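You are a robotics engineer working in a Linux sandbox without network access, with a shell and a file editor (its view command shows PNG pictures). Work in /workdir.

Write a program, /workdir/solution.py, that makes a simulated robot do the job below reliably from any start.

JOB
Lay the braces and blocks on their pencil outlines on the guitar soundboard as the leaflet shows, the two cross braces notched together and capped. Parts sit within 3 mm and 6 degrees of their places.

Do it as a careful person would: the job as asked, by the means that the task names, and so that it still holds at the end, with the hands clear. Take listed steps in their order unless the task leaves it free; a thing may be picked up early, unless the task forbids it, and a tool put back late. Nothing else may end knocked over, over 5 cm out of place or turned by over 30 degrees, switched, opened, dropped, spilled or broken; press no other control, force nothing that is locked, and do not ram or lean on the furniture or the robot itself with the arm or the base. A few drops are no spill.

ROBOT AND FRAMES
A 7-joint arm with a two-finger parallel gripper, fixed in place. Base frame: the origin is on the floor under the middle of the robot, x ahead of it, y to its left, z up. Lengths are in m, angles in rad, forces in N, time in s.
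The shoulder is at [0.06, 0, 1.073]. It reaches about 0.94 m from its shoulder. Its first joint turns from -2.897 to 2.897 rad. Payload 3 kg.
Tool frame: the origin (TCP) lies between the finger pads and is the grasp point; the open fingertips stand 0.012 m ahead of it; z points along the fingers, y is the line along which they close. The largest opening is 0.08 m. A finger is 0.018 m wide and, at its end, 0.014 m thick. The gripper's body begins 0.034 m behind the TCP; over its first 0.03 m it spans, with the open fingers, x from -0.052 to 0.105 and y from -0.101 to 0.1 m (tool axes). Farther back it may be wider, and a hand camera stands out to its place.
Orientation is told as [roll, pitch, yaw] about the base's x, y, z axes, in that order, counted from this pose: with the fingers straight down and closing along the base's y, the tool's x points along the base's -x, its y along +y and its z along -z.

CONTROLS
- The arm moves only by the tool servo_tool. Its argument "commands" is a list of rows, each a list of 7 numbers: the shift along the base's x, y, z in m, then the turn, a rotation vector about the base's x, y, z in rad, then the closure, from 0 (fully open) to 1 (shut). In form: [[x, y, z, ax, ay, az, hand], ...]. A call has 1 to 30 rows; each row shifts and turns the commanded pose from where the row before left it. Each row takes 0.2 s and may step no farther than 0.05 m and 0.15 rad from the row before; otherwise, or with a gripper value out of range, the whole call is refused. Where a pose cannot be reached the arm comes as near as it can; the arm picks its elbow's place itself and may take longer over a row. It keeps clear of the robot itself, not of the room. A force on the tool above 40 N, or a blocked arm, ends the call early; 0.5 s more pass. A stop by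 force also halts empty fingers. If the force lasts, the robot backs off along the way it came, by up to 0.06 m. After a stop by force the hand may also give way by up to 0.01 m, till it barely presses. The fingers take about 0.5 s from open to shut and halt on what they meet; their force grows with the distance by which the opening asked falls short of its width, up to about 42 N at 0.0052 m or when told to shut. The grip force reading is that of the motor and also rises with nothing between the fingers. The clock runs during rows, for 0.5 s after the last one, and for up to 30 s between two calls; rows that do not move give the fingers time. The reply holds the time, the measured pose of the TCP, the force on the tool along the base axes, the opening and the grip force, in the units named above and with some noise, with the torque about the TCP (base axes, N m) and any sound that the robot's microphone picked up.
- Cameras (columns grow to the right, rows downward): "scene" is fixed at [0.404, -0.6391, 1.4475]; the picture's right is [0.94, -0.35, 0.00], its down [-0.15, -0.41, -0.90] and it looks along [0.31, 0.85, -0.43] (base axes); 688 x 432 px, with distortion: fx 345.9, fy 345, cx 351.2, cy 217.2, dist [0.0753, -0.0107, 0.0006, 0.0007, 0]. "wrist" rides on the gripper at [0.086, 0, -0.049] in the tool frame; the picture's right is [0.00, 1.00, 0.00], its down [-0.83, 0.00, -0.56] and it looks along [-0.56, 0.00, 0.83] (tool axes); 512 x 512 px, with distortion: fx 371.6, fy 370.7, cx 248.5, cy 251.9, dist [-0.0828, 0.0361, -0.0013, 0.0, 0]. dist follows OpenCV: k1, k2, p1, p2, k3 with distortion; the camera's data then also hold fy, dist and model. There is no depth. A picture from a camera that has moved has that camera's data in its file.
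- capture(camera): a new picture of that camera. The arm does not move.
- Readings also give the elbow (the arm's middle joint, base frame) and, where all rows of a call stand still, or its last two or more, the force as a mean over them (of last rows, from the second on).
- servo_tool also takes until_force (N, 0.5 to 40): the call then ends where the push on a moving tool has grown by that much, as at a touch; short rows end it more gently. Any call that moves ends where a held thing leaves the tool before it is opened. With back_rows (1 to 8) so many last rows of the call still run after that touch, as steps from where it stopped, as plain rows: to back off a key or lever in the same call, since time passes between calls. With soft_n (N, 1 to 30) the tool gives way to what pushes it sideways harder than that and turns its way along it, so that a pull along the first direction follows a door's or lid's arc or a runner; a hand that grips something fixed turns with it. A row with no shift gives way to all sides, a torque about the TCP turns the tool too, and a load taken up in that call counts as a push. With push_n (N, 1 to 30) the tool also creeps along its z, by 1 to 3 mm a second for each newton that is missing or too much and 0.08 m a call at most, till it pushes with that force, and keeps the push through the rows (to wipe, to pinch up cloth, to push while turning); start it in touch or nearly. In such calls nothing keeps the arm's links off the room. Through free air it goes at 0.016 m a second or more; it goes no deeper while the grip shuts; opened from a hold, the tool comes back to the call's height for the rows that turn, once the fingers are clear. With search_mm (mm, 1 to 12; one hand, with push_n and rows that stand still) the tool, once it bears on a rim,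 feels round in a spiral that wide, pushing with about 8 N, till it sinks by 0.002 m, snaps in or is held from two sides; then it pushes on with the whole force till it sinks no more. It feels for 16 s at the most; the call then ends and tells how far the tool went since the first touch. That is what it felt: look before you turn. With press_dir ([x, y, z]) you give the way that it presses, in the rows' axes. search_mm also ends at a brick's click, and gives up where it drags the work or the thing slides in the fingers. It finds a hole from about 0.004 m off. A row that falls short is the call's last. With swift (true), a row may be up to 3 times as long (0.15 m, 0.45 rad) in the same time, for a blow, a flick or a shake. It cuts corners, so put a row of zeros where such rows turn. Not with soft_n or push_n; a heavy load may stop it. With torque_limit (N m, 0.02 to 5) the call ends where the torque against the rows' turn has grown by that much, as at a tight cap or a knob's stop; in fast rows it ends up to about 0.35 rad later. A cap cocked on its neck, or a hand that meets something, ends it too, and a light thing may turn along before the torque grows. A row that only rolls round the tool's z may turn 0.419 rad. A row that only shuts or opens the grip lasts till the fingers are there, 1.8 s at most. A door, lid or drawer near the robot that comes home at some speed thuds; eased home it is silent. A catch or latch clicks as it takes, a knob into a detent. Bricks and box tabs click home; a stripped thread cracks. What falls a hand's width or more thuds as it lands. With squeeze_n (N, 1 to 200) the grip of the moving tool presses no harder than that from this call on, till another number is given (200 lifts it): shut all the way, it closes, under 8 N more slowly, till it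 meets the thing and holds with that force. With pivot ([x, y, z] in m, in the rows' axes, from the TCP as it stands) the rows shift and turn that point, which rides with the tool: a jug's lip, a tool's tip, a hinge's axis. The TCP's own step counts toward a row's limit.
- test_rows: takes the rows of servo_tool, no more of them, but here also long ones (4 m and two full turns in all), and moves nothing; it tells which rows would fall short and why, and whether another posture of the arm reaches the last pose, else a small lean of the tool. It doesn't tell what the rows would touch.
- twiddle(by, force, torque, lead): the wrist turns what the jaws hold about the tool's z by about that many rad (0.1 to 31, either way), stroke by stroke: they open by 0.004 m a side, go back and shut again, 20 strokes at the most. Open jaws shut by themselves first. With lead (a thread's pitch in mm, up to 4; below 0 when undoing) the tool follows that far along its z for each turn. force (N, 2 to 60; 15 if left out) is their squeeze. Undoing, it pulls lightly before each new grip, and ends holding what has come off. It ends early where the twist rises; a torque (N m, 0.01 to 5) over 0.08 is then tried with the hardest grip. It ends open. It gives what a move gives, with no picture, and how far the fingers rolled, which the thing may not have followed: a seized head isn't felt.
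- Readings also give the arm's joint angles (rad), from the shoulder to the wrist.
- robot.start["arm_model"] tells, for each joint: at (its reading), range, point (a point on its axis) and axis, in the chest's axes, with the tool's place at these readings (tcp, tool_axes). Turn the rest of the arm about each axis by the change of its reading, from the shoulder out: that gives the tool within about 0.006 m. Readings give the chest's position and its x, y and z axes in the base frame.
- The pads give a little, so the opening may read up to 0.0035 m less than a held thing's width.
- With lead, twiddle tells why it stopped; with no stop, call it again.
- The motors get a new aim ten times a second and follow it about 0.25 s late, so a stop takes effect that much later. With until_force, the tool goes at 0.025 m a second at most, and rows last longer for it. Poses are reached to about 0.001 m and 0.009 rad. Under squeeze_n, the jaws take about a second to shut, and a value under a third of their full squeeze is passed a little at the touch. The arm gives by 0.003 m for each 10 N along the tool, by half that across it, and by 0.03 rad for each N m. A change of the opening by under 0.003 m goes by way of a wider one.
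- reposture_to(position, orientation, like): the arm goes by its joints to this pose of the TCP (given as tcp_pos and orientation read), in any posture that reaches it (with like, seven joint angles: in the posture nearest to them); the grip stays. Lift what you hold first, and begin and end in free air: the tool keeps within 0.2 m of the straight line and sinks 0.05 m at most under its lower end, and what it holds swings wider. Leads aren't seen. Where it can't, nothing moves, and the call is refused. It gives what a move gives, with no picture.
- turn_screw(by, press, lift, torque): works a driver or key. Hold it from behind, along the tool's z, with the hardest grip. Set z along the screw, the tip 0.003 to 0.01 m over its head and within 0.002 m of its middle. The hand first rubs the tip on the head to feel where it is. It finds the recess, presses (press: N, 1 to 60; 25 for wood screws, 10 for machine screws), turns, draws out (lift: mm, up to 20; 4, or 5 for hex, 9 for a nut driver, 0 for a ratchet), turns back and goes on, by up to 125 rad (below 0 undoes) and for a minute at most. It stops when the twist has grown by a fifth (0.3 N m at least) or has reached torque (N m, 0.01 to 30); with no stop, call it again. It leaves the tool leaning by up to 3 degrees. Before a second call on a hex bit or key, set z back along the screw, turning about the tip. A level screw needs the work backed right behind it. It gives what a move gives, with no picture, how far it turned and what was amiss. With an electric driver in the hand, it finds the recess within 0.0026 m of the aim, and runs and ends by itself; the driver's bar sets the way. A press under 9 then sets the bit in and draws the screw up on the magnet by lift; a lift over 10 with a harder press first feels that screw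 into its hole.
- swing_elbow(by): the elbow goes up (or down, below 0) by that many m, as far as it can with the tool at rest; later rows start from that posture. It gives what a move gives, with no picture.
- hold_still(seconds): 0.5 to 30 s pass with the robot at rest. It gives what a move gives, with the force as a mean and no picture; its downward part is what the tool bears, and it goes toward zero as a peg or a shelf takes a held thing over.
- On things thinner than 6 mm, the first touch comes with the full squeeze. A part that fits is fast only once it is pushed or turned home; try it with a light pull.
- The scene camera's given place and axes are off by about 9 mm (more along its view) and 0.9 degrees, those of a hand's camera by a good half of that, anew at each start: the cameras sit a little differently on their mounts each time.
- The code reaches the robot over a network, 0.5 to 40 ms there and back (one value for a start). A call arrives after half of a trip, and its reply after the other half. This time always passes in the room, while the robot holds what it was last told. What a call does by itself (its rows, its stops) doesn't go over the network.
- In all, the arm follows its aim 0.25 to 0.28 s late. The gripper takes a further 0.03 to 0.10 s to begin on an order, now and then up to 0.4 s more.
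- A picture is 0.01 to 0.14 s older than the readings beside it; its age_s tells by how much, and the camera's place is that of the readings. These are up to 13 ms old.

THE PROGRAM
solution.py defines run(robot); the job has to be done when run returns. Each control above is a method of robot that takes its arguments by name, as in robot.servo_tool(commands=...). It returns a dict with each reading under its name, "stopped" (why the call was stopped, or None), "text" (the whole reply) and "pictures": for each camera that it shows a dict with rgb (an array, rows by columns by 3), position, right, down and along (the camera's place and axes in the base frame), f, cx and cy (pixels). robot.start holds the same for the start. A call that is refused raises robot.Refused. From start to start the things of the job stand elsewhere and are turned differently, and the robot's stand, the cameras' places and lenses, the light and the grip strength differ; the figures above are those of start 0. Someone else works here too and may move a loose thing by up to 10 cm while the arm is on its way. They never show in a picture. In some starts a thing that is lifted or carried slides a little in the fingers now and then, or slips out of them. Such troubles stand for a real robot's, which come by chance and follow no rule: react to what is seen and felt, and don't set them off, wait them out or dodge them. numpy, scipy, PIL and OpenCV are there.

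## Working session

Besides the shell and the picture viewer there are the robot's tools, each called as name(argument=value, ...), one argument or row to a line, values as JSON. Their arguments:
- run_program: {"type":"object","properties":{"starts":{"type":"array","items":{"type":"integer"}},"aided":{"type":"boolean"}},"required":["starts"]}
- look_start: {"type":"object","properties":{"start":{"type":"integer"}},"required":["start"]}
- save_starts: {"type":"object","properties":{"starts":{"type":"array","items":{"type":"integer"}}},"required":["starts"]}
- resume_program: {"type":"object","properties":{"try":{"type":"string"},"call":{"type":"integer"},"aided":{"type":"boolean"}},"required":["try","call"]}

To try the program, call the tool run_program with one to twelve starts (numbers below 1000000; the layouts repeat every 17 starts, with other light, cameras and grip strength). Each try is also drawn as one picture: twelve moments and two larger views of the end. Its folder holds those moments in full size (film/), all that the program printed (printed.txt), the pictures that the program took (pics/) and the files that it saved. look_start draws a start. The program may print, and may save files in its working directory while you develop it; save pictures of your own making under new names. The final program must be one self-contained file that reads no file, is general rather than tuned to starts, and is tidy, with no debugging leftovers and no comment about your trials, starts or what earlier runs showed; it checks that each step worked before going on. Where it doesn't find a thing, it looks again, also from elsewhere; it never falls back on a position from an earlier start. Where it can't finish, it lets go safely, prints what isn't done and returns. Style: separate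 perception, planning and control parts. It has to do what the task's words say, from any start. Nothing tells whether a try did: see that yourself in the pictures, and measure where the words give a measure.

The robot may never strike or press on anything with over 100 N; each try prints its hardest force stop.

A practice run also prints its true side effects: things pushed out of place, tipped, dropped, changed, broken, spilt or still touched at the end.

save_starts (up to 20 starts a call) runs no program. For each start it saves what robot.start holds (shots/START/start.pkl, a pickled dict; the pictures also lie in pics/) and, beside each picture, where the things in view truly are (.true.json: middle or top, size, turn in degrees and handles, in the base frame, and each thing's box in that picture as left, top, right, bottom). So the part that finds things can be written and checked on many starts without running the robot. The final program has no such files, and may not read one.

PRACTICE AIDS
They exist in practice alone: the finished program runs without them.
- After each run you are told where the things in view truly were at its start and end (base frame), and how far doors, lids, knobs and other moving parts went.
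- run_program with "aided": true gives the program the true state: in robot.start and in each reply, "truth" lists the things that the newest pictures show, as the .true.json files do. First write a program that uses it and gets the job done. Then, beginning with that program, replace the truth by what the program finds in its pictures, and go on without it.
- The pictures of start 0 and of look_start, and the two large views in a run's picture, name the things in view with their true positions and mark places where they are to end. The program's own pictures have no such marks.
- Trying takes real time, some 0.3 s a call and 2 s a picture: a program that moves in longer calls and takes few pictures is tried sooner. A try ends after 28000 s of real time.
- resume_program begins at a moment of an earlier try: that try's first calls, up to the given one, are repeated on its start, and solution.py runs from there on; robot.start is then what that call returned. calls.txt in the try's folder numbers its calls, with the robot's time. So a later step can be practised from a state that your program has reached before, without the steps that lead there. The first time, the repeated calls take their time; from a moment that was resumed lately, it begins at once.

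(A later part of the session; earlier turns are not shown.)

```bash
cd /workdir && cat src/55_room.py
```

```text
# ======================================================================================
# Planning: clearances, routes and grasps
# ======================================================================================

def box_points(x_range, y_range, z_range, spacing):
    """Points on the surface of a box."""
    ticks = [np.linspace(low, high, int(abs(high - low) / spacing) + 2) for low, high in (x_range, y_range, z_range)]
    points = np.stack(np.meshgrid(*ticks, indexing="ij"), axis=-1)
    outer = np.ones(points.shape[:3], bool)
    outer[1:-1, 1:-1, 1:-1] = False
    return points[outer]


@functools.cache
def finger_points(shut, opening):
    """The room (tool frame) that the fingers need between two openings."""
    tip = box_points((-0.0095, 0.0095), (shut / 2 + 0.001, opening / 2 + 0.0155), (-0.010, FINGERTIP), 0.003)
    root = box_points((-0.013, 0.013), (shut / 2 + 0.001, opening / 2 + 0.028), (-0.034, -0.012), 0.005)
    return np.vstack([tip, root, tip * (1, -1, 1), root * (1, -1, 1)])


HAND_BODY = np.vstack([box_points((-0.056, 0.109), (-0.105, 0.105), (-0.07, -0.034), 0.006),
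                       box_points((-0.06, 0.06), (-0.06, 0.06), (-0.26, -0.07), 0.015)])
ARM_GIRTH = 0.075 * unit(box_points((-1, 1), (-1, 1), (-1, 0), 0.45) - (0, 0, 0.01))


class Room:
    """A height map of the bench with the parts on it."""

    def __init__(self, bench, parts):
        self.bench, self.heights = bench, bench.ground.copy()
        self.to_board = inverse(bench.board)
        for part in parts:
            local = apply(self.to_board @ part.pose, part.shape.skin(0.7 * MM))
            np.maximum.at(self.heights, self.cells(local), local[:, 2])

    def cells(self, local):
        grid = self.bench.grid
        return tuple(np.clip(np.round((local[:, :2] - grid.origin) / grid.cell).astype(int),
                             0, np.array(grid.shape) - 1).T)

    def gap(self, pose, points):
        """How far the points, given in this pose's frame, can sink before one of them touches."""
        local = apply(self.to_board @ pose, points)
        return (local[:, 2] - self.heights[self.cells(local)]).min()

    def admits(self, tool, shut, opening):
        return self.gap(tool, finger_points(shut, opening)) > 0.7 * MM and self.gap(tool, HAND_BODY) > 3 * MM

    def reached(self, arm, *tools):
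        """Whether the arm gets to all these poses with its forearm clear."""
        return all((forearm := arm.forearm(tool)) is not None
                   and self.gap(np.eye(4), (forearm[:, None] + ARM_GIRTH).reshape(-1, 3)) > 0 for tool in tools)


def plan_route(arm, room, start, goal, points, margin):
    """Tool poses from start to goal: up, across and down, as low as the margin allows.

    points (tool frame) are all that moves with the tool.  None if no route is in reach.
    """
    first, last = heading_and_lean(start), heading_and_lean(goal)
    middle = apply(room.bench.board, (-0.02, 0, start[2, 3] - room.bench.board[2, 3]))
    detours = [[], [tool_pose(goal[:3, 3], *first)], [tool_pose(start[:3, 3], *last)],
               [tool_pose(middle, *first), tool_pose(middle, *last)],
               [tool_pose(middle, first[0]), tool_pose(middle, last[0])]]
    routes = []
    for number, detour in enumerate(detours):
        stops = [start, *detour, goal]
        swept = [start] + [p for a, b in zip(stops, stops[1:]) for p in between(a, b, 0.012, 0.06)]
        height = max([p[2, 3] + margin - gap for p in swept if (gap := room.gap(p, points)) < margin], default=0)
        route = [shift(z=max(0, height - p[2, 3])) @ p for p in stops]
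        routes.append((max(height, min(start[2, 3], goal[2, 3])) + 0.01 * number, route))
    for _, route in sorted(routes, key=lambda option: option[0]):
        if room.reached(arm, *(p for a, b in zip(route, route[1:]) for p in between(a, b, 0.08, 0.35))):
            return route + [goal]
    return None


@dataclass
class Move:
    """A part, how the tool holds it, and where it is then laid down."""
    part: Part
    hold: np.ndarray        # the tool's pose in the part's frame
    goal: np.ndarray
    width: float
    opening: float
    cost: float


RELEASE_GAP = 0.005
EASY = 4.5                  # the cost up to which a move is made without looking for a better way


@functools.cache
def holds(shape, stance):
    """The ways to hold a part in this stance, the best first: (cost, width, tool poses from deep to shallow)."""
    options = []
    for quarter in range(4):
        facing = inverse(shape.stances[stance]) @ turn(z=quarter * np.pi / 2)
        span, width, _ = np.abs(facing[:3, :3].T) @ shape.size
        if width > 0.06:
            continue
        for cost, tools in block_holds(shape, span, quarter % 2) if shape in BLOCKS and not stance else bar_holds(shape, facing):
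            tools = [facing @ tool @ FINGERS_DOWN for tool in tools]
            options.append((cost + quarter % 2 * (0.5 if shape in BLOCKS else 3), width,
                            [t for t in tools if apply(inverse(t), shape.corners)[:, 2].min() > -0.03]))
    return sorted(options, key=lambda option: option[0])


def block_holds(shape, span, by_its_ends):
    """Near the top at any lean; for a block that lies flat, also toward the face that is up."""
    for lean, side in itertools.product(np.radians((0, 8, 16, 24, 32, 37, 40, 43, 46, 50, 55)), (1, -1)):
        for offset in span / 2 + np.array([-0.004, 0, 0.003]) if by_its_ends and lean > 0.6 else [0]:
            yield (6 * lean + offset / 0.03, [shift(side * offset, 0, shape.size[2] - depth) @ turn(y=side * lean)
                                             for depth in (0.011, 0.005, 0.018)])


def bar_holds(shape, facing):
    """With the fingertips down beside the bar; a grip on its top edge alone is the last resort."""
    x, y, z = apply(inverse(facing), shape.skin(0.001)).T
    for offset in np.arange(-0.14, 0.141, 0.01):
        if abs(offset) < max(x.max() - 0.012, MM):
            top = min(z[(np.abs(x - offset) < 0.005) & (side * y > y.max() - 0.2 * MM)].max(initial=0) for side in (1, -1))
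            for lean in np.radians((0, -10, 10, -20, 20, -30, -40)):
                for extra, tips in ((0, np.arange(max(MM, 0.2 * top - 0.5 * MM), top - 2.4 * MM, 1.2 * MM)),
                                    (EASY, [top - 2 * MM] if top > 3 * MM else [])):
                    yield (6 * abs(lean) + abs(offset) / 0.015 + extra,
                           [shift(offset, 0, tip + 0.0095 * abs(np.sin(lean))) @ turn(y=lean) @ shift(z=FINGERTIP)
                            for tip in tips])


class Grasps:
    """The ways to take a part where it lies and set it down in a stance; the room must not hold the part."""

    def __init__(self, arm, room, part, stance=0):
        self.arm, self.room, self.part, self.holds = arm, room, part, holds(part.shape, stance)
        self.twins = [twin for twin in part.shape.twins
                      if (part.pose @ twin @ inverse(part.shape.stances[stance]))[2, 2] > -0.45]
        self.picks = functools.cache(self.picks)

    def picks(self, number):
        """(cost, twin, hold, opening) of those holds of one kind that fit the part where it lies."""
        cost, width, depths = self.holds[number]
        picks = []
        for twin, (depth, hold) in itertools.product(self.twins, enumerate(depths)):
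            pick = self.part.pose @ twin @ hold
            if pick[2, 2] < -0.5 and abs(pick[2, 1]) < 0.45:
                spare = next((s for s in (0.012, 0.007) if self.room.admits(pick, width, width + s)), None)
                if spare and self.room.reached(self.arm, pick, shift(z=0.06) @ pick):
                    picks.append((cost + 0.1 * depth + (spare < 0.01) + 3 * (1 + pick[2, 2]) + 2 * abs(pick[2, 1])
                                  + wrist_strain(pick), twin, hold, width + spare))
        return sorted(picks, key=lambda pick: pick[0])

    def move_to(self, goal, limit=np.inf):
        """The best move that also fits the part at this goal, or None."""
        best = None
        for number, (least, width, _) in enumerate(self.holds):
            if least >= limit:
                break
            for cost, twin, hold, opening in self.picks(number):
                place = goal @ hold
                cost += wrist_strain(place)
                if (cost < limit and self.room.admits(place, width, width + RELEASE_GAP)
                        and self.room.reached(self.arm, place, shift(z=0.05) @ place)):
                    best, limit = Move(self.part, twin @ hold, goal @ inverse(twin), width, opening, cost), cost
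        return best


def wrist_strain(tool):
    return 0.1 * abs(heading_and_lean(tool)[0] - azimuth(tool[:3, 3]) - 0.6)


def plan_grasp(arm, room, part, goal, limit=np.inf):
    return Grasps(arm, room, part).move_to(goal, limit)


def free_spots(room, shape, stance, parts, count):
    """Poses in this stance on bare felt, else on the soundboard: the roomiest first, at many headings."""
    bench, spots = room.bench, []
    taken = np.vstack([apply(inverse(bench.board) @ p.pose, p.shape.skin(0.02))[:, :2] for p in parts]
                      + [along_outline(WORKBOARD, 0.02)[0]])
    length, width, _ = np.abs(stance[:3, :3]) @ shape.size
    around = box_points((-length / 2 - 0.006, length / 2 + 0.006), (-width / 2 - 0.012, width / 2 + 0.012), (0, 0.001), 0.004)
    foot = rectangle(min(length, 0.1 + 0.3 * length) + 0.02, width + 0.02)
    surfaces = [(mat @ shift(z=MAT_Z), 0) for mat in bench.mats] + [(shift(y=-0.11), 1)]
    for (surface, rank), x, y, eighth in itertools.product(surfaces, np.arange(-0.12, 0.121, 0.03),
                                                          np.arange(-0.075, 0.076, 0.015), range(8)):
        spot = surface @ shift(x, y) @ turn(z=eighth * np.pi / 4)
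        corners = placed_outline(spot, foot)
        if np.allclose(bench.ground_at(corners), spot[2, 3]) and room.gap(bench.board @ spot, around) > -0.5 * MM:
            clear = np.linalg.norm(corners[:, None] - taken, axis=2).min()
            spots.append((rank - clear, eighth, bench.board @ spot @ stance))
    chosen = []
    for _, eighth, pose in sorted(spots, key=lambda spot: spot[0]):
        if not any(eighth == e and np.linalg.norm(pose[:3, 3] - p[:3, 3]) < 0.06 for e, p in chosen):
            chosen.append((eighth, pose))
    return [pose for _, pose in chosen[:count]]


def tipped(shape, angle):
    """The part's pose when it is tipped about a long edge of its foot."""
    edge = shift(y=-np.sign(angle) * shape.size[1] / 2)
    return edge @ turn(x=angle) @ inverse(edge)


def plan_parking(arm, bench, parts, part, stance=0, suits=lambda pose: True):
    """A move that sets the part down on a free spot in this stance, where that suits what is to follow.

    A block that is stood up may be let go a little short of upright.
    """
    shape, others = part.shape, [other for other in parts if other is not part]
    grasps, best = Grasps(arm, Room(bench, others), part, stance), None
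    leans = (0, 0.13, -0.13) if shape in BLOCKS and stance != part.stance else (0,)
    for rank, spot in enumerate(free_spots(grasps.room, shape, shape.stances[stance], others, 64)):
        if best and (rank % 16 == 0 or best.cost < 1):
            break
        for lean in leans:
            handicap = 6 * abs(lean)
            move = grasps.move_to(spot @ tipped(shape, lean), best.cost - handicap - 0.3 if best else np.inf)
            if move and suits(spot):
                best = replace(move, cost=move.cost + handicap)
    return best


@dataclass
class Roll:
    """A bar that has fallen over, the stroke of one finger that rolls it on, and how it then lies."""
    part: Part
    stroke: list
    opening: float
    goal: np.ndarray


def plan_roll(arm, room, part):
    """The pad of one finger rubs up the bar's side and so turns it over its far edge; None if there is no room."""
    rolls = []
    for half_turn in (0, np.pi):
        axes = part.level @ turn(z=half_turn)
        length, width, height = np.ptp(apply(inverse(axes), part.corners), axis=0)
        edge = axes @ shift(0, width / 2, -height / 2)
        touch = np.array([0, -width, 0.62 * height])
        tips = [touch - (0, 0.004, 0), touch + (0, MM, 0)]
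        for angle in np.linspace(0, np.arctan2(width, height), 7)[1:]:
            tips.append(apply(turn(x=-angle), touch) + (0, MM + 0.004 * min(1, angle / 0.7), 0))
        tips.append(np.array([0, 0.006, tips[-1][2] - 0.5 * MM]))
        opening = np.hypot(width, height) + 0.014
        goal = edge @ shift(y=0.004) @ turn(x=-np.pi / 2) @ inverse(edge) @ part.pose
        bed = placed_outline(inverse(room.bench.board) @ edge, rectangle(0.6 * length, 2 * (height + 0.008)))
        for facing in (0, np.pi):
            stroke = [edge @ shift(*tip + (0, opening / 2, FINGERTIP)) @ turn(z=facing) @ FINGERS_DOWN for tip in tips]
            if (np.ptp(room.bench.ground_at(bed)) < MM and room.gap(goal, widened_skin(part.shape, 0.004)) > -1.5 * MM
                    and all(room.admits(tool, opening - 0.02, opening + 0.004) for tool in stroke)
                    and room.reached(arm, stroke[0], stroke[-1], shift(z=0.06) @ stroke[0])):
                rolls.append((wrist_strain(stroke[0]), Roll(part, stroke, opening, goal)))
    upside_down = part.pose[2, 2] < -0.7
    rolls = [(strain, roll) for strain, roll in rolls if upside_down or Part(part.shape, roll.goal).stance == 0]
    return min(rolls, key=lambda option: option[0])[1] if rolls else None


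def plan_raising(arm, bench, parts, part):
    """The next step in standing a fallen part up: a roll, a turn in the hand, or a move to where there is room for it."""
    def raising(pose):
        lying = Part(part.shape, pose)
        if part.shape in BLOCKS:
            return plan_parking(arm, bench, others + [lying], lying)
        return plan_roll(arm, Room(bench, others), lying) if set_level(lying, bench, 1.5 * MM) else None

    others = [other for other in parts if other is not part]
    step = raising(part.pose)
    return replace(step, part=part) if step else plan_parking(arm, bench, parts, part, part.stance, raising)


def plan_move(arm, bench, parts, loose, part, goal):
    """The next step toward the goal: straight there, by way of a free spot, or to clear the way."""
    def clear_away(other):
        return plan_parking(arm, bench, parts, other, other.stance)

    others = [other for other in parts if other is not part]
    room, neighbours = Room(bench, others), [other for other in loose if other is not part]
    in_the_way = [other for other in neighbours if covers(bench, other, part)
                  or Room(bench, [other]).gap(goal @ shift(z=MM), widened_skin(part.shape, 1.2 * MM)) < 0]
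    if in_the_way:
        return clear_away(max(in_the_way, key=lambda p: sum(covers(bench, p, q) - covers(bench, q, p) for q in in_the_way)))
    if part.stance:
        return plan_raising(arm, bench, parts, part)
    direct = plan_grasp(arm, room, part, goal)
    if direct and direct.cost < EASY:
        return direct
    for other in sorted(neighbours, key=lambda p: np.linalg.norm(p.middle - part.middle)):
        if (other.shape in BLOCKS or not direct) and min(np.linalg.norm(other.middle[:2] - p[:2])
                                                         for p in (part.middle, goal[:3, 3])) < 0.2:
            freed = Room(bench, [p for p in others if p is not other])
            if plan_grasp(arm, freed, part, goal, EASY if direct else np.inf) and (move := clear_away(other)):
                return move
    return plan_parking(arm, bench, parts, part, 0,
                        lambda spot: plan_grasp(arm, room, Part(part.shape, spot), goal, EASY)) or direct


def covers(bench, part, other):
    """Whether the part lies over some of the other."""
    if np.linalg.norm(part.middle - other.middle) > (part.shape.size[0] + other.shape.size[0]) / 2 + 0.02:
        return False
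    upper, lower = (Room(bench, [p]).heights for p in (part, other))
    return int(opened((upper > lower + MM) & (lower > bench.ground), 3).any())


def widened_skin(shape, by):
    return (shape.skin(0.002) - shape.middle) * (1 + np.array([2 * by, 2 * by, 0]) / shape.size) + shape.middle


def roomy_side(room, move):
    """The small level shift from the goal at which the part comes down clear of its neighbours."""
    skin, fingers = widened_skin(move.part.shape, 3.5 * MM), finger_points(move.width, move.width + 0.003)
    shifts = [np.eye(4)] + [shift(*offset) for radius in (2 * MM, 3.5 * MM) for offset in circle(radius)[::4]]
    return max(shifts, key=lambda aside: min(room.gap(aside @ move.goal, skin), -3 * MM,
                                             room.gap(aside @ move.goal @ move.hold, fingers)))


def plan_view(arm, room, start, eye, target, points):
    """A route to a tool pose whose camera is at eye, or near it, and aimed at target."""
    outward = unit((eye - SHOULDER) * (1, 1, 0))
    for out, up in sorted(itertools.product(np.arange(-0.3, 0.16, 0.03), (0, 0.04, 0.08)), key=lambda o: np.hypot(*o)):
        for tool in viewpoints(eye + out * outward + up * UP, target, heading_and_lean(start)[0]):
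            if room.gap(tool, points) > 0.025 and room.reached(arm, tool):
                route = plan_route(arm, room, start, tool, points, 0.025)
                if route:
                    return route
    return None


def centred(part, tool):
    """The part's pose once the pads have shut on it and lined it up between them."""
    axes = part.pose[:3, :3]
    across = axes[:, np.abs(tool[:3, 1] @ axes).argmax()]
    across = across * np.sign(across @ tool[:3, 1])
    pivot = tool[:3, 3] + across * ((part.middle - tool[:3, 3]) @ across)
    return shift(*tool[:3, 3]) @ turn(*np.cross(across, tool[:3, 1])) @ shift(*-pivot) @ part.pose


def lies_at(part, goal, within):
    """Whether the part's middle is this near to the goal's, and it is hardly turned against it."""
    gap = part.middle - apply(goal, part.shape.middle)
    turned = min(np.linalg.norm(rotation_vector(inverse(goal) @ part.pose @ twin)) for twin in part.shape.twins)
    return (np.hypot(*gap[:2]) < within and abs(gap[2]) < 2 * MM
            and turned < min(0.03 * within / MM, 3 * within / part.shape.size[0]))
```

```bash
cd /workdir && cat src/65_scout.py src/67_hands.py src/70_job.py dev/t_rec.py
```

```text
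# ======================================================================================
# Control: taking the camera round
# ======================================================================================

CRISP_ENOUGH = 0.3


class Scout:
    """Looks with the hand camera, and keeps what is known of the bench and the parts."""

    def __init__(self, arm):
        self.arm, self.parts = arm, []
        self.calibration = self.board = self.bench = None

    def others(self, part):
        return [other for other in self.parts if other is not part]

    def room(self, without=None):
        return Room(self.bench, self.others(without))

    def find_board(self):
        """Find the soundboard in the scene camera's picture, then measure it from all sides."""
        arm = self.arm
        scene = View(arm.robot.start["pictures"]["scene"])
        for aside in (0.9, -0.9, None):
            try:
                self.measure_board(find_soundboard(scene, shift(SHOULDER[0], 0, USUAL_HEIGHT), 0.85)[1])
                return
            except Trouble:
                if aside is None:
                    raise
            arm.travel([shift(z=0.1) @ arm.aim, tool_pose(SHOULDER + apply(turn(z=aside), (0.4, 0, 0.1)), aside)])
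            scene = View(arm.robot.capture(camera="scene")["pictures"]["scene"])

    def measure_board(self, board):
        arm, bearing = self.arm, azimuth(board[:3, 3])
        arm.travel([shift(z=max(0, 1.08 - arm.pose[2, 3])) @ arm.pose, aimed_at(board[:3, 3], 0.38, bearing, 0.45)])
        views = [arm.picture()]
        score, board = find_soundboard(views[0], board, 0.12)
        if score < 0.4:
            raise Trouble("the soundboard isn't in view")
        for distance, heading, pitch in [(0.26, -1.5, 0), (0.22, -0.6, 0.45), (0.22, 0.3, 0), (0.26, 1.5, 0),
                                         (0.30, 2.9, 0.1), (0.24, 1.2, 0.5)]:
            arm.travel([aimed_at(board[:3, 3], distance, bearing + heading, pitch)])
            views.append(arm.picture())
        self.calibration = Calibration(views, board)
        self.board = self.calibration.board
        self.bench = Bench(self.board)

    def picture(self):
        return self.calibration.correct(self.arm.picture())

    def look(self, eye, target):
        """The view from about there, in a list; the list is empty if the arm can't get there."""
        arm = self.arm
        route = plan_view(arm.kinematics, self.room(), arm.aim, eye, target, arm.hand_points())
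        if route is None:
            return []
        arm.travel(route)
        return [self.picture()]

    def look_round(self, axes, distance, bearings):
        """Views of a level frame's origin from these sides."""
        return [view for bearing in bearings for view in
                self.look(apply(axes @ turn(z=bearing), distance * np.array([0.57, 0, 0.82])), axes[:3, 3])]

    def survey(self, keep=(), height=0.34):
        """Go over the whole bench, and find everything anew but the parts to keep."""
        self.arm.open_to(FULL_OPENING)
        views = []
        for row, x in enumerate((0.13, -0.02, -0.17)):
            for y in np.linspace(-0.55, 0.55, round(2.04 / height))[::1 - 2 * (row % 2)]:
                views += self.look(apply(self.board, (x, 0.93 * y, height)), apply(self.board, (1.15 * x + 0.03, y, 0)))
        risers, self.bench = self.bench.risers, Bench(self.board, views)
        for riser in risers:
            self.bench.add_riser(riser)
        self.parts = list(keep)
        self.search(views)

    def search(self, views):
        """Enter the missing parts that these views show."""
        wanted = [shape for shape, _ in PLACES]
        for part in self.parts:
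            if part.shape in wanted:
                wanted.remove(part.shape)
        found = find_parts(views, self.bench, wanted, self.parts)
        for part in found:
            self.parts.append(set_level(part, self.bench, 4 * MM) or part)
            self.bench.note_riser_under(self.parts[-1])
        return found

    def search_near(self, point):
        self.arm.open_to(FULL_OPENING)
        axes = shift(*point[:2], self.board[2, 3]) @ turn(z=azimuth(point))
        return self.search(self.look_round(axes, 0.3, (-2.5, -1.3, 0, 1.3, 2.5)))

    def examine(self, part):
        """Measure a part from three sides; if it is gone, look for it round about."""
        distance = max(0.16, 0.85 * part.shape.size[0]) + part.shape.size[2]
        views = self.look_round(part.level, distance, (1.9, 0.3, -1.25))
        found = identify(part, views, self.others(part) + self.bench.risers, self.bench)
        if found.fit < CRISP_ENOUGH:
            self.parts.remove(part)
            self.search_near(part.middle)
            raise Trouble(f"the {part.shape.name} isn't where it was seen")
        part.shape, part.pose, part.sure = found.shape, found.pose, True
        self.bench.note_riser_under(part)

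    def still_there(self, part):
        """Whether a picture from where the arm is shows the part where it was measured."""
        check = fit_part(part, [self.picture()], self.others(part) + self.bench.risers, RESTING * 0.1, (10, 6, 4))
        return check.fit > 0.3 and part.shape.distance(check.pose, part.pose) < 4 * MM

    def review(self, parts):
        """Those of the parts on the soundboard that views all round it don't show as they were."""
        self.arm.open_to(FULL_OPENING)
        views = [view for y, bearings in ((0.1, (0.2, 1.6, 2.9)), (-0.1, (3.4, -1.6, -0.2)))
                 for view in self.look_round(self.board @ shift(y=y), 0.27, bearings)]
        changed = []
        for part in parts:
            others = self.others(part)
            check = fit_part(fit_part(part, views, others, RESTING, (6, 4)), views, others, RESTING, (3, 2, 1.5), sharp=True)
            if crispness(check, views, others) < CRISP_ENOUGH or not lies_at(check, part.pose, MM):
                changed.append(part)
        return changed


# ======================================================================================
# Control: handling the parts
# ======================================================================================

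SQUEEZE = 20
HOVER = 0.028


class NotchSearch:
    """The odds for where the notches meet, as shifts along the two braces, after each tap."""

    SHIFTS = np.arange(-0.008, 0.0081, 0.0001)

    def __init__(self):
        prior = (1 + np.square(self.SHIFTS / (0.9 * MM))) ** -1.5
        self.odds, self.half_in = np.outer(prior, prior), False

    def best(self):
        chances = ndimage.gaussian_filter(self.odds, 2.5)
        return self.SHIFTS[list(np.unravel_index(chances.argmax(), chances.shape))]

    def missed(self, shifts, half_in):
        """One notch alone lets the brace in halfway; from then on the lower brace follows that way."""
        first, second = 0.9 * np.exp(-np.square((self.SHIFTS - np.array(shifts)[:, None]) / (0.35 * MM)))
        first = first[:, None]
        if not half_in:
            self.odds *= (1 - first) * (1 - second)
        elif self.half_in:
            self.odds *= 1 - first * second - 0.1 * np.maximum(first, second)
        else:
            self.odds *= first * (1 - second) + second * (1 - first) + 0.003
        self.half_in = half_in


class Handler:
    """Picks parts up and lays them down."""

    def __init__(self, arm, scout):
        self.arm, self.scout = arm, scout

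    def carry(self, move):
        """Make the move; a part that can't be laid at its goal goes back to where it was."""
        arm, part = self.arm, move.part
        held = self.take(move)
        try:
            self.bring(move, held)
        except Trouble:
            if arm.opening < move.width - 3.5 * MM or "left the tool" in (arm.reading["stopped"] or ""):
                self.recover_dropped(part)
            else:
                self.bring(replace(move, goal=part.pose), held, mate=False)
            raise

    def approach(self, part, pick, opening):
        """Bring the open fingers down on both sides of the part."""
        arm = self.arm
        arm.move_to(shift(z=0.06) @ pick, self.scout.room(), arm.hand_points())
        arm.open_to(opening)
        if not self.scout.still_there(part):
            raise Trouble(f"the {part.shape.name} has been moved")
        above = shift(z=0.006 + part.corners[:, 2].max() - (pick[2, 3] - FINGERTIP)) @ pick
        if not arm.feel(above, 5, 0.005):
            arm.settle(above, 0.8 * MM)
            arm.feel(pick, 3, 0.002)
        if arm.error(pick)[0][2] < -2 * MM:
            arm.go([shift(z=0.06) @ pick], 0.01)
            raise Trouble(f"the fingers met something over the {part.shape.name}")

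    def take(self, move):
        """Grip the part; gives its pose in the tool's frame."""
        arm, part = self.arm, move.part
        self.approach(part, part.pose @ move.hold, move.opening)
        arm.shut(SQUEEZE)
        if not -3.5 * MM < arm.opening - move.width < 1.5 * MM:
            self.let_go(move.opening)
            raise Trouble(f"the fingers didn't shut on the {part.shape.name}")
        return inverse(arm.pose) @ centred(part, arm.pose)

    def bring(self, move, held, mate=True):
        arm, part, room = self.arm, move.part, self.scout.room(without=move.part)
        place = move.goal @ inverse(held)
        lower = [other for other in self.scout.parts if mate and part.shape is UPPER and other.shape is LOWER
                 and covers(self.scout.bench, Part(UPPER, move.goal), other)]
        aside = np.eye(4) if lower else roomy_side(room, move)
        arm.go([shift(z=0.01) @ arm.aim], 0.005)
        load = np.vstack([arm.hand_points(), apply(held, part.shape.skin(0.003))])
        arm.move_to(shift(z=HOVER) @ aside @ place, room, load, 0.03)
        if lower:
            self.mate(place, np.array([move.goal[:3, 0], lower[0].pose[:3, 0]]))
        else:
            self.set_down(place, aside)
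        part.pose = shift(z=move.goal[2, 3] - (arm.pose @ held)[2, 3]) @ arm.pose @ held
        spare = next((s for s in (0.012, 0.008) if room.admits(place, move.width, move.width + s + 0.002)), RELEASE_GAP)
        self.let_go(move.width + spare)

    def set_down(self, place, aside):
        arm = self.arm
        touched = arm.feel(shift(z=0.005) @ aside @ place, 3, 0.002)
        for _ in range(4):
            height = arm.pose[2, 3] - place[2, 3] + 0.003 if touched else 0.005
            arm.settle(shift(z=height) @ place, 0.6 * MM)
            touched = arm.feel(shift(z=-0.006) @ place, 2.5)
            if np.abs(arm.error(place)[0][:2]).max() < 0.8 * MM:
                break

    def mate(self, place, directions):
        """Tap the upper cross brace on the lower one till both notches take."""
        arm, search, height = self.arm, NotchSearch(), HOVER - 0.006
        for _ in range(40):
            target = shift(*search.best() @ directions) @ place
            arm.settle(shift(z=height) @ target, 0.4 * MM, tries=4)
            arm.feel(shift(z=-0.003) @ target, 3)
            gap = -arm.error(place)[0]
            if gap[2] < 3.5 * MM:
                return
            search.missed(np.linalg.solve(directions[:, :2].T, gap[:2]), half_in=gap[2] < 12 * MM)
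            height = gap[2] + 0.002
        arm.go([shift(z=0.015) @ arm.aim], 0.002)
        raise Trouble("the notches don't meet")

    def roll(self, roll):
        arm, start = self.arm, roll.stroke[0]
        self.approach(roll.part, start, roll.opening)
        arm.settle(start, 0.5 * MM)
        arm.go(roll.stroke[1:], 0.0015)
        roll.part.pose = roll.goal
        arm.go([shift(*0.004 * unit(start[:3, 3] - roll.stroke[1][:3, 3])) @ arm.aim], 0.002)
        arm.go([shift(z=0.03) @ arm.aim], 0.006)

    def let_go(self, opening):
        arm = self.arm
        arm.open_to(min(opening, FULL_OPENING))
        arm.go([shift(z=0.03) @ arm.aim], 0.006)

    def recover_dropped(self, part):
        spot = self.arm.pose[:3, 3]
        self.scout.parts.remove(part)
        self.arm.go([shift(z=0.05) @ self.arm.aim], 0.01)
        self.scout.search_near(spot)


# ======================================================================================
# The job
# ======================================================================================

TRIES = 14                  # steps that are spent on one place before it is given up
CLOSE, CLOSE_ENOUGH = 1.3 * MM, 2.2 * MM


class Job:
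    def __init__(self, robot):
        self.arm = Arm(robot)
        self.scout = Scout(self.arm)
        self.handler = Handler(self.arm, self.scout)
        self.laid = {}
        self.tries, self.layings = [0] * len(PLACES), [0] * len(PLACES)
        self.surveys = 0

    def work(self):
        self.scout.find_board()
        self.scout.survey()
        for _ in range(4):
            while (number := self.next_place()) is not None:
                self.tries[number] += 1
                try:
                    self.step(number)
                except Trouble as trouble:
                    print(f"Trying again: {trouble}.")
                self.laid = {n: part for n, part in self.laid.items() if part in self.scout.parts}
            if self.review():
                return

    def review(self):
        """Look the laid parts over; those that have changed are no longer counted as laid."""
        changed = self.scout.review(list(self.laid.values()))
        self.laid = {n: part for n, part in self.laid.items() if part not in changed}
        return not changed

    def next_place(self):
        """The first open place in the leaflet's order that can be worked on."""
        for number, (shape, _) in enumerate(PLACES):
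            if (number not in self.laid and self.tries[number] < TRIES
                    and (shape not in ON_THE_LAP or number - 1 in self.laid)):
                return number
        return None

    def goal(self, number):
        """The place in the base frame; what goes on the lap follows the part under it."""
        shape, place = PLACES[number]
        goal = self.scout.board @ place
        if shape in ON_THE_LAP:
            under = self.laid[number - 1]
            lap = apply(under.pose, (NOTCH_AT, 0, under.shape.middle[2]))
            goal = shift(*(lap - self.scout.board[:3, 3])[:2]) @ goal
        return goal

    def step(self, number):
        """Measure the part for this place, and move it on unless it lies there."""
        scout, shape, goal = self.scout, PLACES[number][0], self.goal(number)
        part = self.choose(shape, goal)
        scout.examine(part)
        if part.shape is not shape:
            return
        if lies_at(part, scout.board @ PLACES[number][1], CLOSE if self.layings[number] < 2 and shape is not UPPER else CLOSE_ENOUGH):
            self.laid[number] = part
            return
        measured = [part]
        while True:
            loose = [p for p in scout.parts if not any(p is q for n, q in self.laid.items() if n < number)]
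            move = plan_move(self.arm.kinematics, scout.bench, scout.parts, loose, part, goal)
            if move is None:
                raise Trouble(f"there is no way to hold the {shape.name}")
            if move.part in measured:
                break
            scout.examine(move.part)
            measured.append(move.part)
        self.laid = {n: p for n, p in self.laid.items() if p is not move.part}
        (self.handler.roll if isinstance(move, Roll) else self.handler.carry)(move)
        self.layings[number] += lies_at(part, goal, 0.005)

    def choose(self, shape, goal):
        """The nearest loose part that is, or may be, of this shape; the bench is searched if none is known."""
        kin = next((group for group in (*LOOKALIKES, NOTCHES) if shape in group), ())
        for searched in (False, True):
            parts = [p for p in self.scout.parts if p not in self.laid.values()
                     and (p.shape is shape or p.shape in kin and not p.sure)]
            if parts:
                return min(parts, key=lambda p: (p.shape is not shape, np.linalg.norm(p.middle - goal[:3, 3])))
            if not searched:
                self.surveys += 1
                self.scout.survey(self.laid.values(), 0.26 if self.surveys % 2 else 0.31)
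        raise Trouble(f"no {shape.name} is in sight")


def run(robot):
    job = Job(robot)
    try:
        job.work()
    except Trouble as trouble:
        print(f"Stopped: {trouble}.")
    undone = [shape.name for number, (shape, _) in enumerate(PLACES) if number not in job.laid]
    print("Not laid: " + ", ".join(undone) if undone else "All parts lie on their outlines.")
import pickle,time
np.set_printoptions(suppress=True,linewidth=190,precision=2)
LOG=[];TAG=['cal'];TRUTH=[[]];JOB=[None];VERB=[]
def say(*a):
    VERB.append(' '.join(map(str,a)))
def _picture(self):
    self.send([self.aim]*2)
    r=self.robot.capture(camera='wrist'); p=dict(r['pictures']['wrist'])
    TRUTH[0]=r.get('truth') or []
    LOG.append(dict(tag=TAG[0],pic=p,tool=self.pose,opening=self.opening,truth=r.get('truth'),joints=self.reading['joint angles'],aim=self.aim))
    return View(p,self.pose,self.opening)
Arm.picture=_picture
def _wrap(cls,name,before=None,after=None):
    f=getattr(cls,name)
    def g(self,*a,**k):
        if before: before(self,*a,**k)
        r=f(self,*a,**k)
        if after: after(self,r,*a,**k)
        return r
    setattr(cls,name,g)
def _true(pt):
    if not TRUTH[0]: return None
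    return min(TRUTH[0],key=lambda t:np.linalg.norm(np.array(t.get('centre',(9,9,9)))-pt))
def _tag(n): TAG[0]=n
def _loc(p,board):
    loc=inverse(board)@p.pose
    return '%s %s yaw %.1f tilt %.1f'%(p.shape.name,(apply(inverse(board),p.middle)*1e3).round(1),np.degrees(np.arctan2(loc[1,0],loc[0,0])),np.degrees(np.arccos(np.clip(loc[2,2],-1,1))))
STATES=[]
def _state(s): STATES.append((len(LOG),[(p.shape.name,p.pose,p.sure) for p in s.parts],[(r.shape.size,r.pose) for r in s.bench.risers]))
_wrap(Scout,'survey',lambda s,*a:_tag('survey%d'%len(LOG) if s.parts else 'survey'),lambda s,r,*a:(say('survey',len(s.parts),'parts'),_state(s)))
_wrap(Scout,'search_near',lambda s,*a:_tag('near%d'%len(LOG)),lambda s,r,*a:say('search_near',[_loc(p,s.board) for p in r]))
_wrap(Scout,'review',lambda s,*a:(_tag('review%d'%len(LOG)),_state(s)),lambda s,r,*a:say('review changed',[p.shape.name for p in r]))
_identify=identify
FIT=[0]
def identify(*a):
    r=_identify(*a); FIT[0]=r.fit
    if r.fit<CRISP_ENOUGH: say('  poor fit %.2f'%r.fit,'pic',len(LOG))
    return r
def _ex(s,r,p):
    t=_true(p.middle)
    say('  examined',_loc(p,s.board),'fit %.2f'%FIT[0],'err',t and ((p.middle-t['centre'])*1e3).round(1),t and t['tilt'],'t',s.arm.reading['t'],'pic',len(LOG))
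_wrap(Scout,'examine',lambda s,p:(_tag('close%d'%len(LOG)),_state(s)),_ex)
def _take(s,g):
    _tag('take%d'%len(LOG)); _state(s.scout)
    say('  take',g.part.shape.name,(g.hold[:3,3]*1e3).round(1),'lean %.0f/%.0f'%tuple(np.degrees(np.arccos(np.clip(-(p@g.hold)[2,2],-1,1))) for p in (g.part.pose,g.goal)),'open %.3f cost %.1f'%(g.opening,g.cost),'to',(apply(inverse(s.scout.board),g.goal[:3,3])*1e3).round(0))
HELD=[None]
def _inhand(s,what):
    if s.arm.robot.start.get('truth') and INHAND:
        s.arm.picture(); t=_true(apply(s.arm.pose,HELD[0])); say('    in hand',what,t['name'],((apply(inverse(s.arm.pose),t['centre'])-HELD[0])*1e3).round(1),'tilt',t['tilt'],'w %.1f'%(s.arm.opening*1e3))
INHAND=True
def _held(s,r,g):
    HELD[0]=apply(r,g.part.shape.middle); say('  held w %.1f f %.1f'%(s.arm.opening*1e3,s.arm.reading['grip_force']),(r[:3,3]*1e3).round(1))
_wrap(Handler,'take',_take,_held)
_wrap(Handler,'set_down',lambda s,*a:_inhand(s,'hover'))
_wrap(Handler,'mate',lambda s,*a:_inhand(s,'hover'))
_wrap(Arm,'feel',None,lambda s,r,g,*a:say('   feel',r,(-s.error(g)[0]*1e3).round(2),np.degrees(-s.error(g)[1]).round(2),s.reading['wrist_force']))
_wrap(Arm,'send',None,lambda s,r,*a,**k:r and ('until_force' not in k or 'left' in r) and say('   STOP',r,s.reading['t'],s.reading['wrist_force']))
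_wrap(Job,'step',lambda s,n:say('PLACE',n,PLACES[n][0].name))
_print=print
def print(*a): say('!!',*a,'[t %s]'%JOB[0].arm.reading['t']); 'again' in a[0] or _print(*a)
_wrap(Job,'__init__',None,lambda s,r,*a:JOB.__setitem__(0,s))
def dump():
    job=JOB[0]
    open('log.txt','w').write('\n'.join(VERB)+'\n')
    pickle.dump(dict(log=LOG,board=job.scout.board,truth=job.arm.robot.start.get('truth'),states=STATES,parts=[(p.shape.name,p.pose) for p in job.scout.parts]),open('rec.pkl','wb'))
    _print('tries',job.tries,'pics',len(LOG))
_run=run
def run(robot):
    try: _run(robot)
    finally: dump()
_wrap(Handler,'roll',lambda s,r:(_tag('roll%d'%len(LOG)),say('  ROLL',_loc(r.part,s.scout.board))))
```

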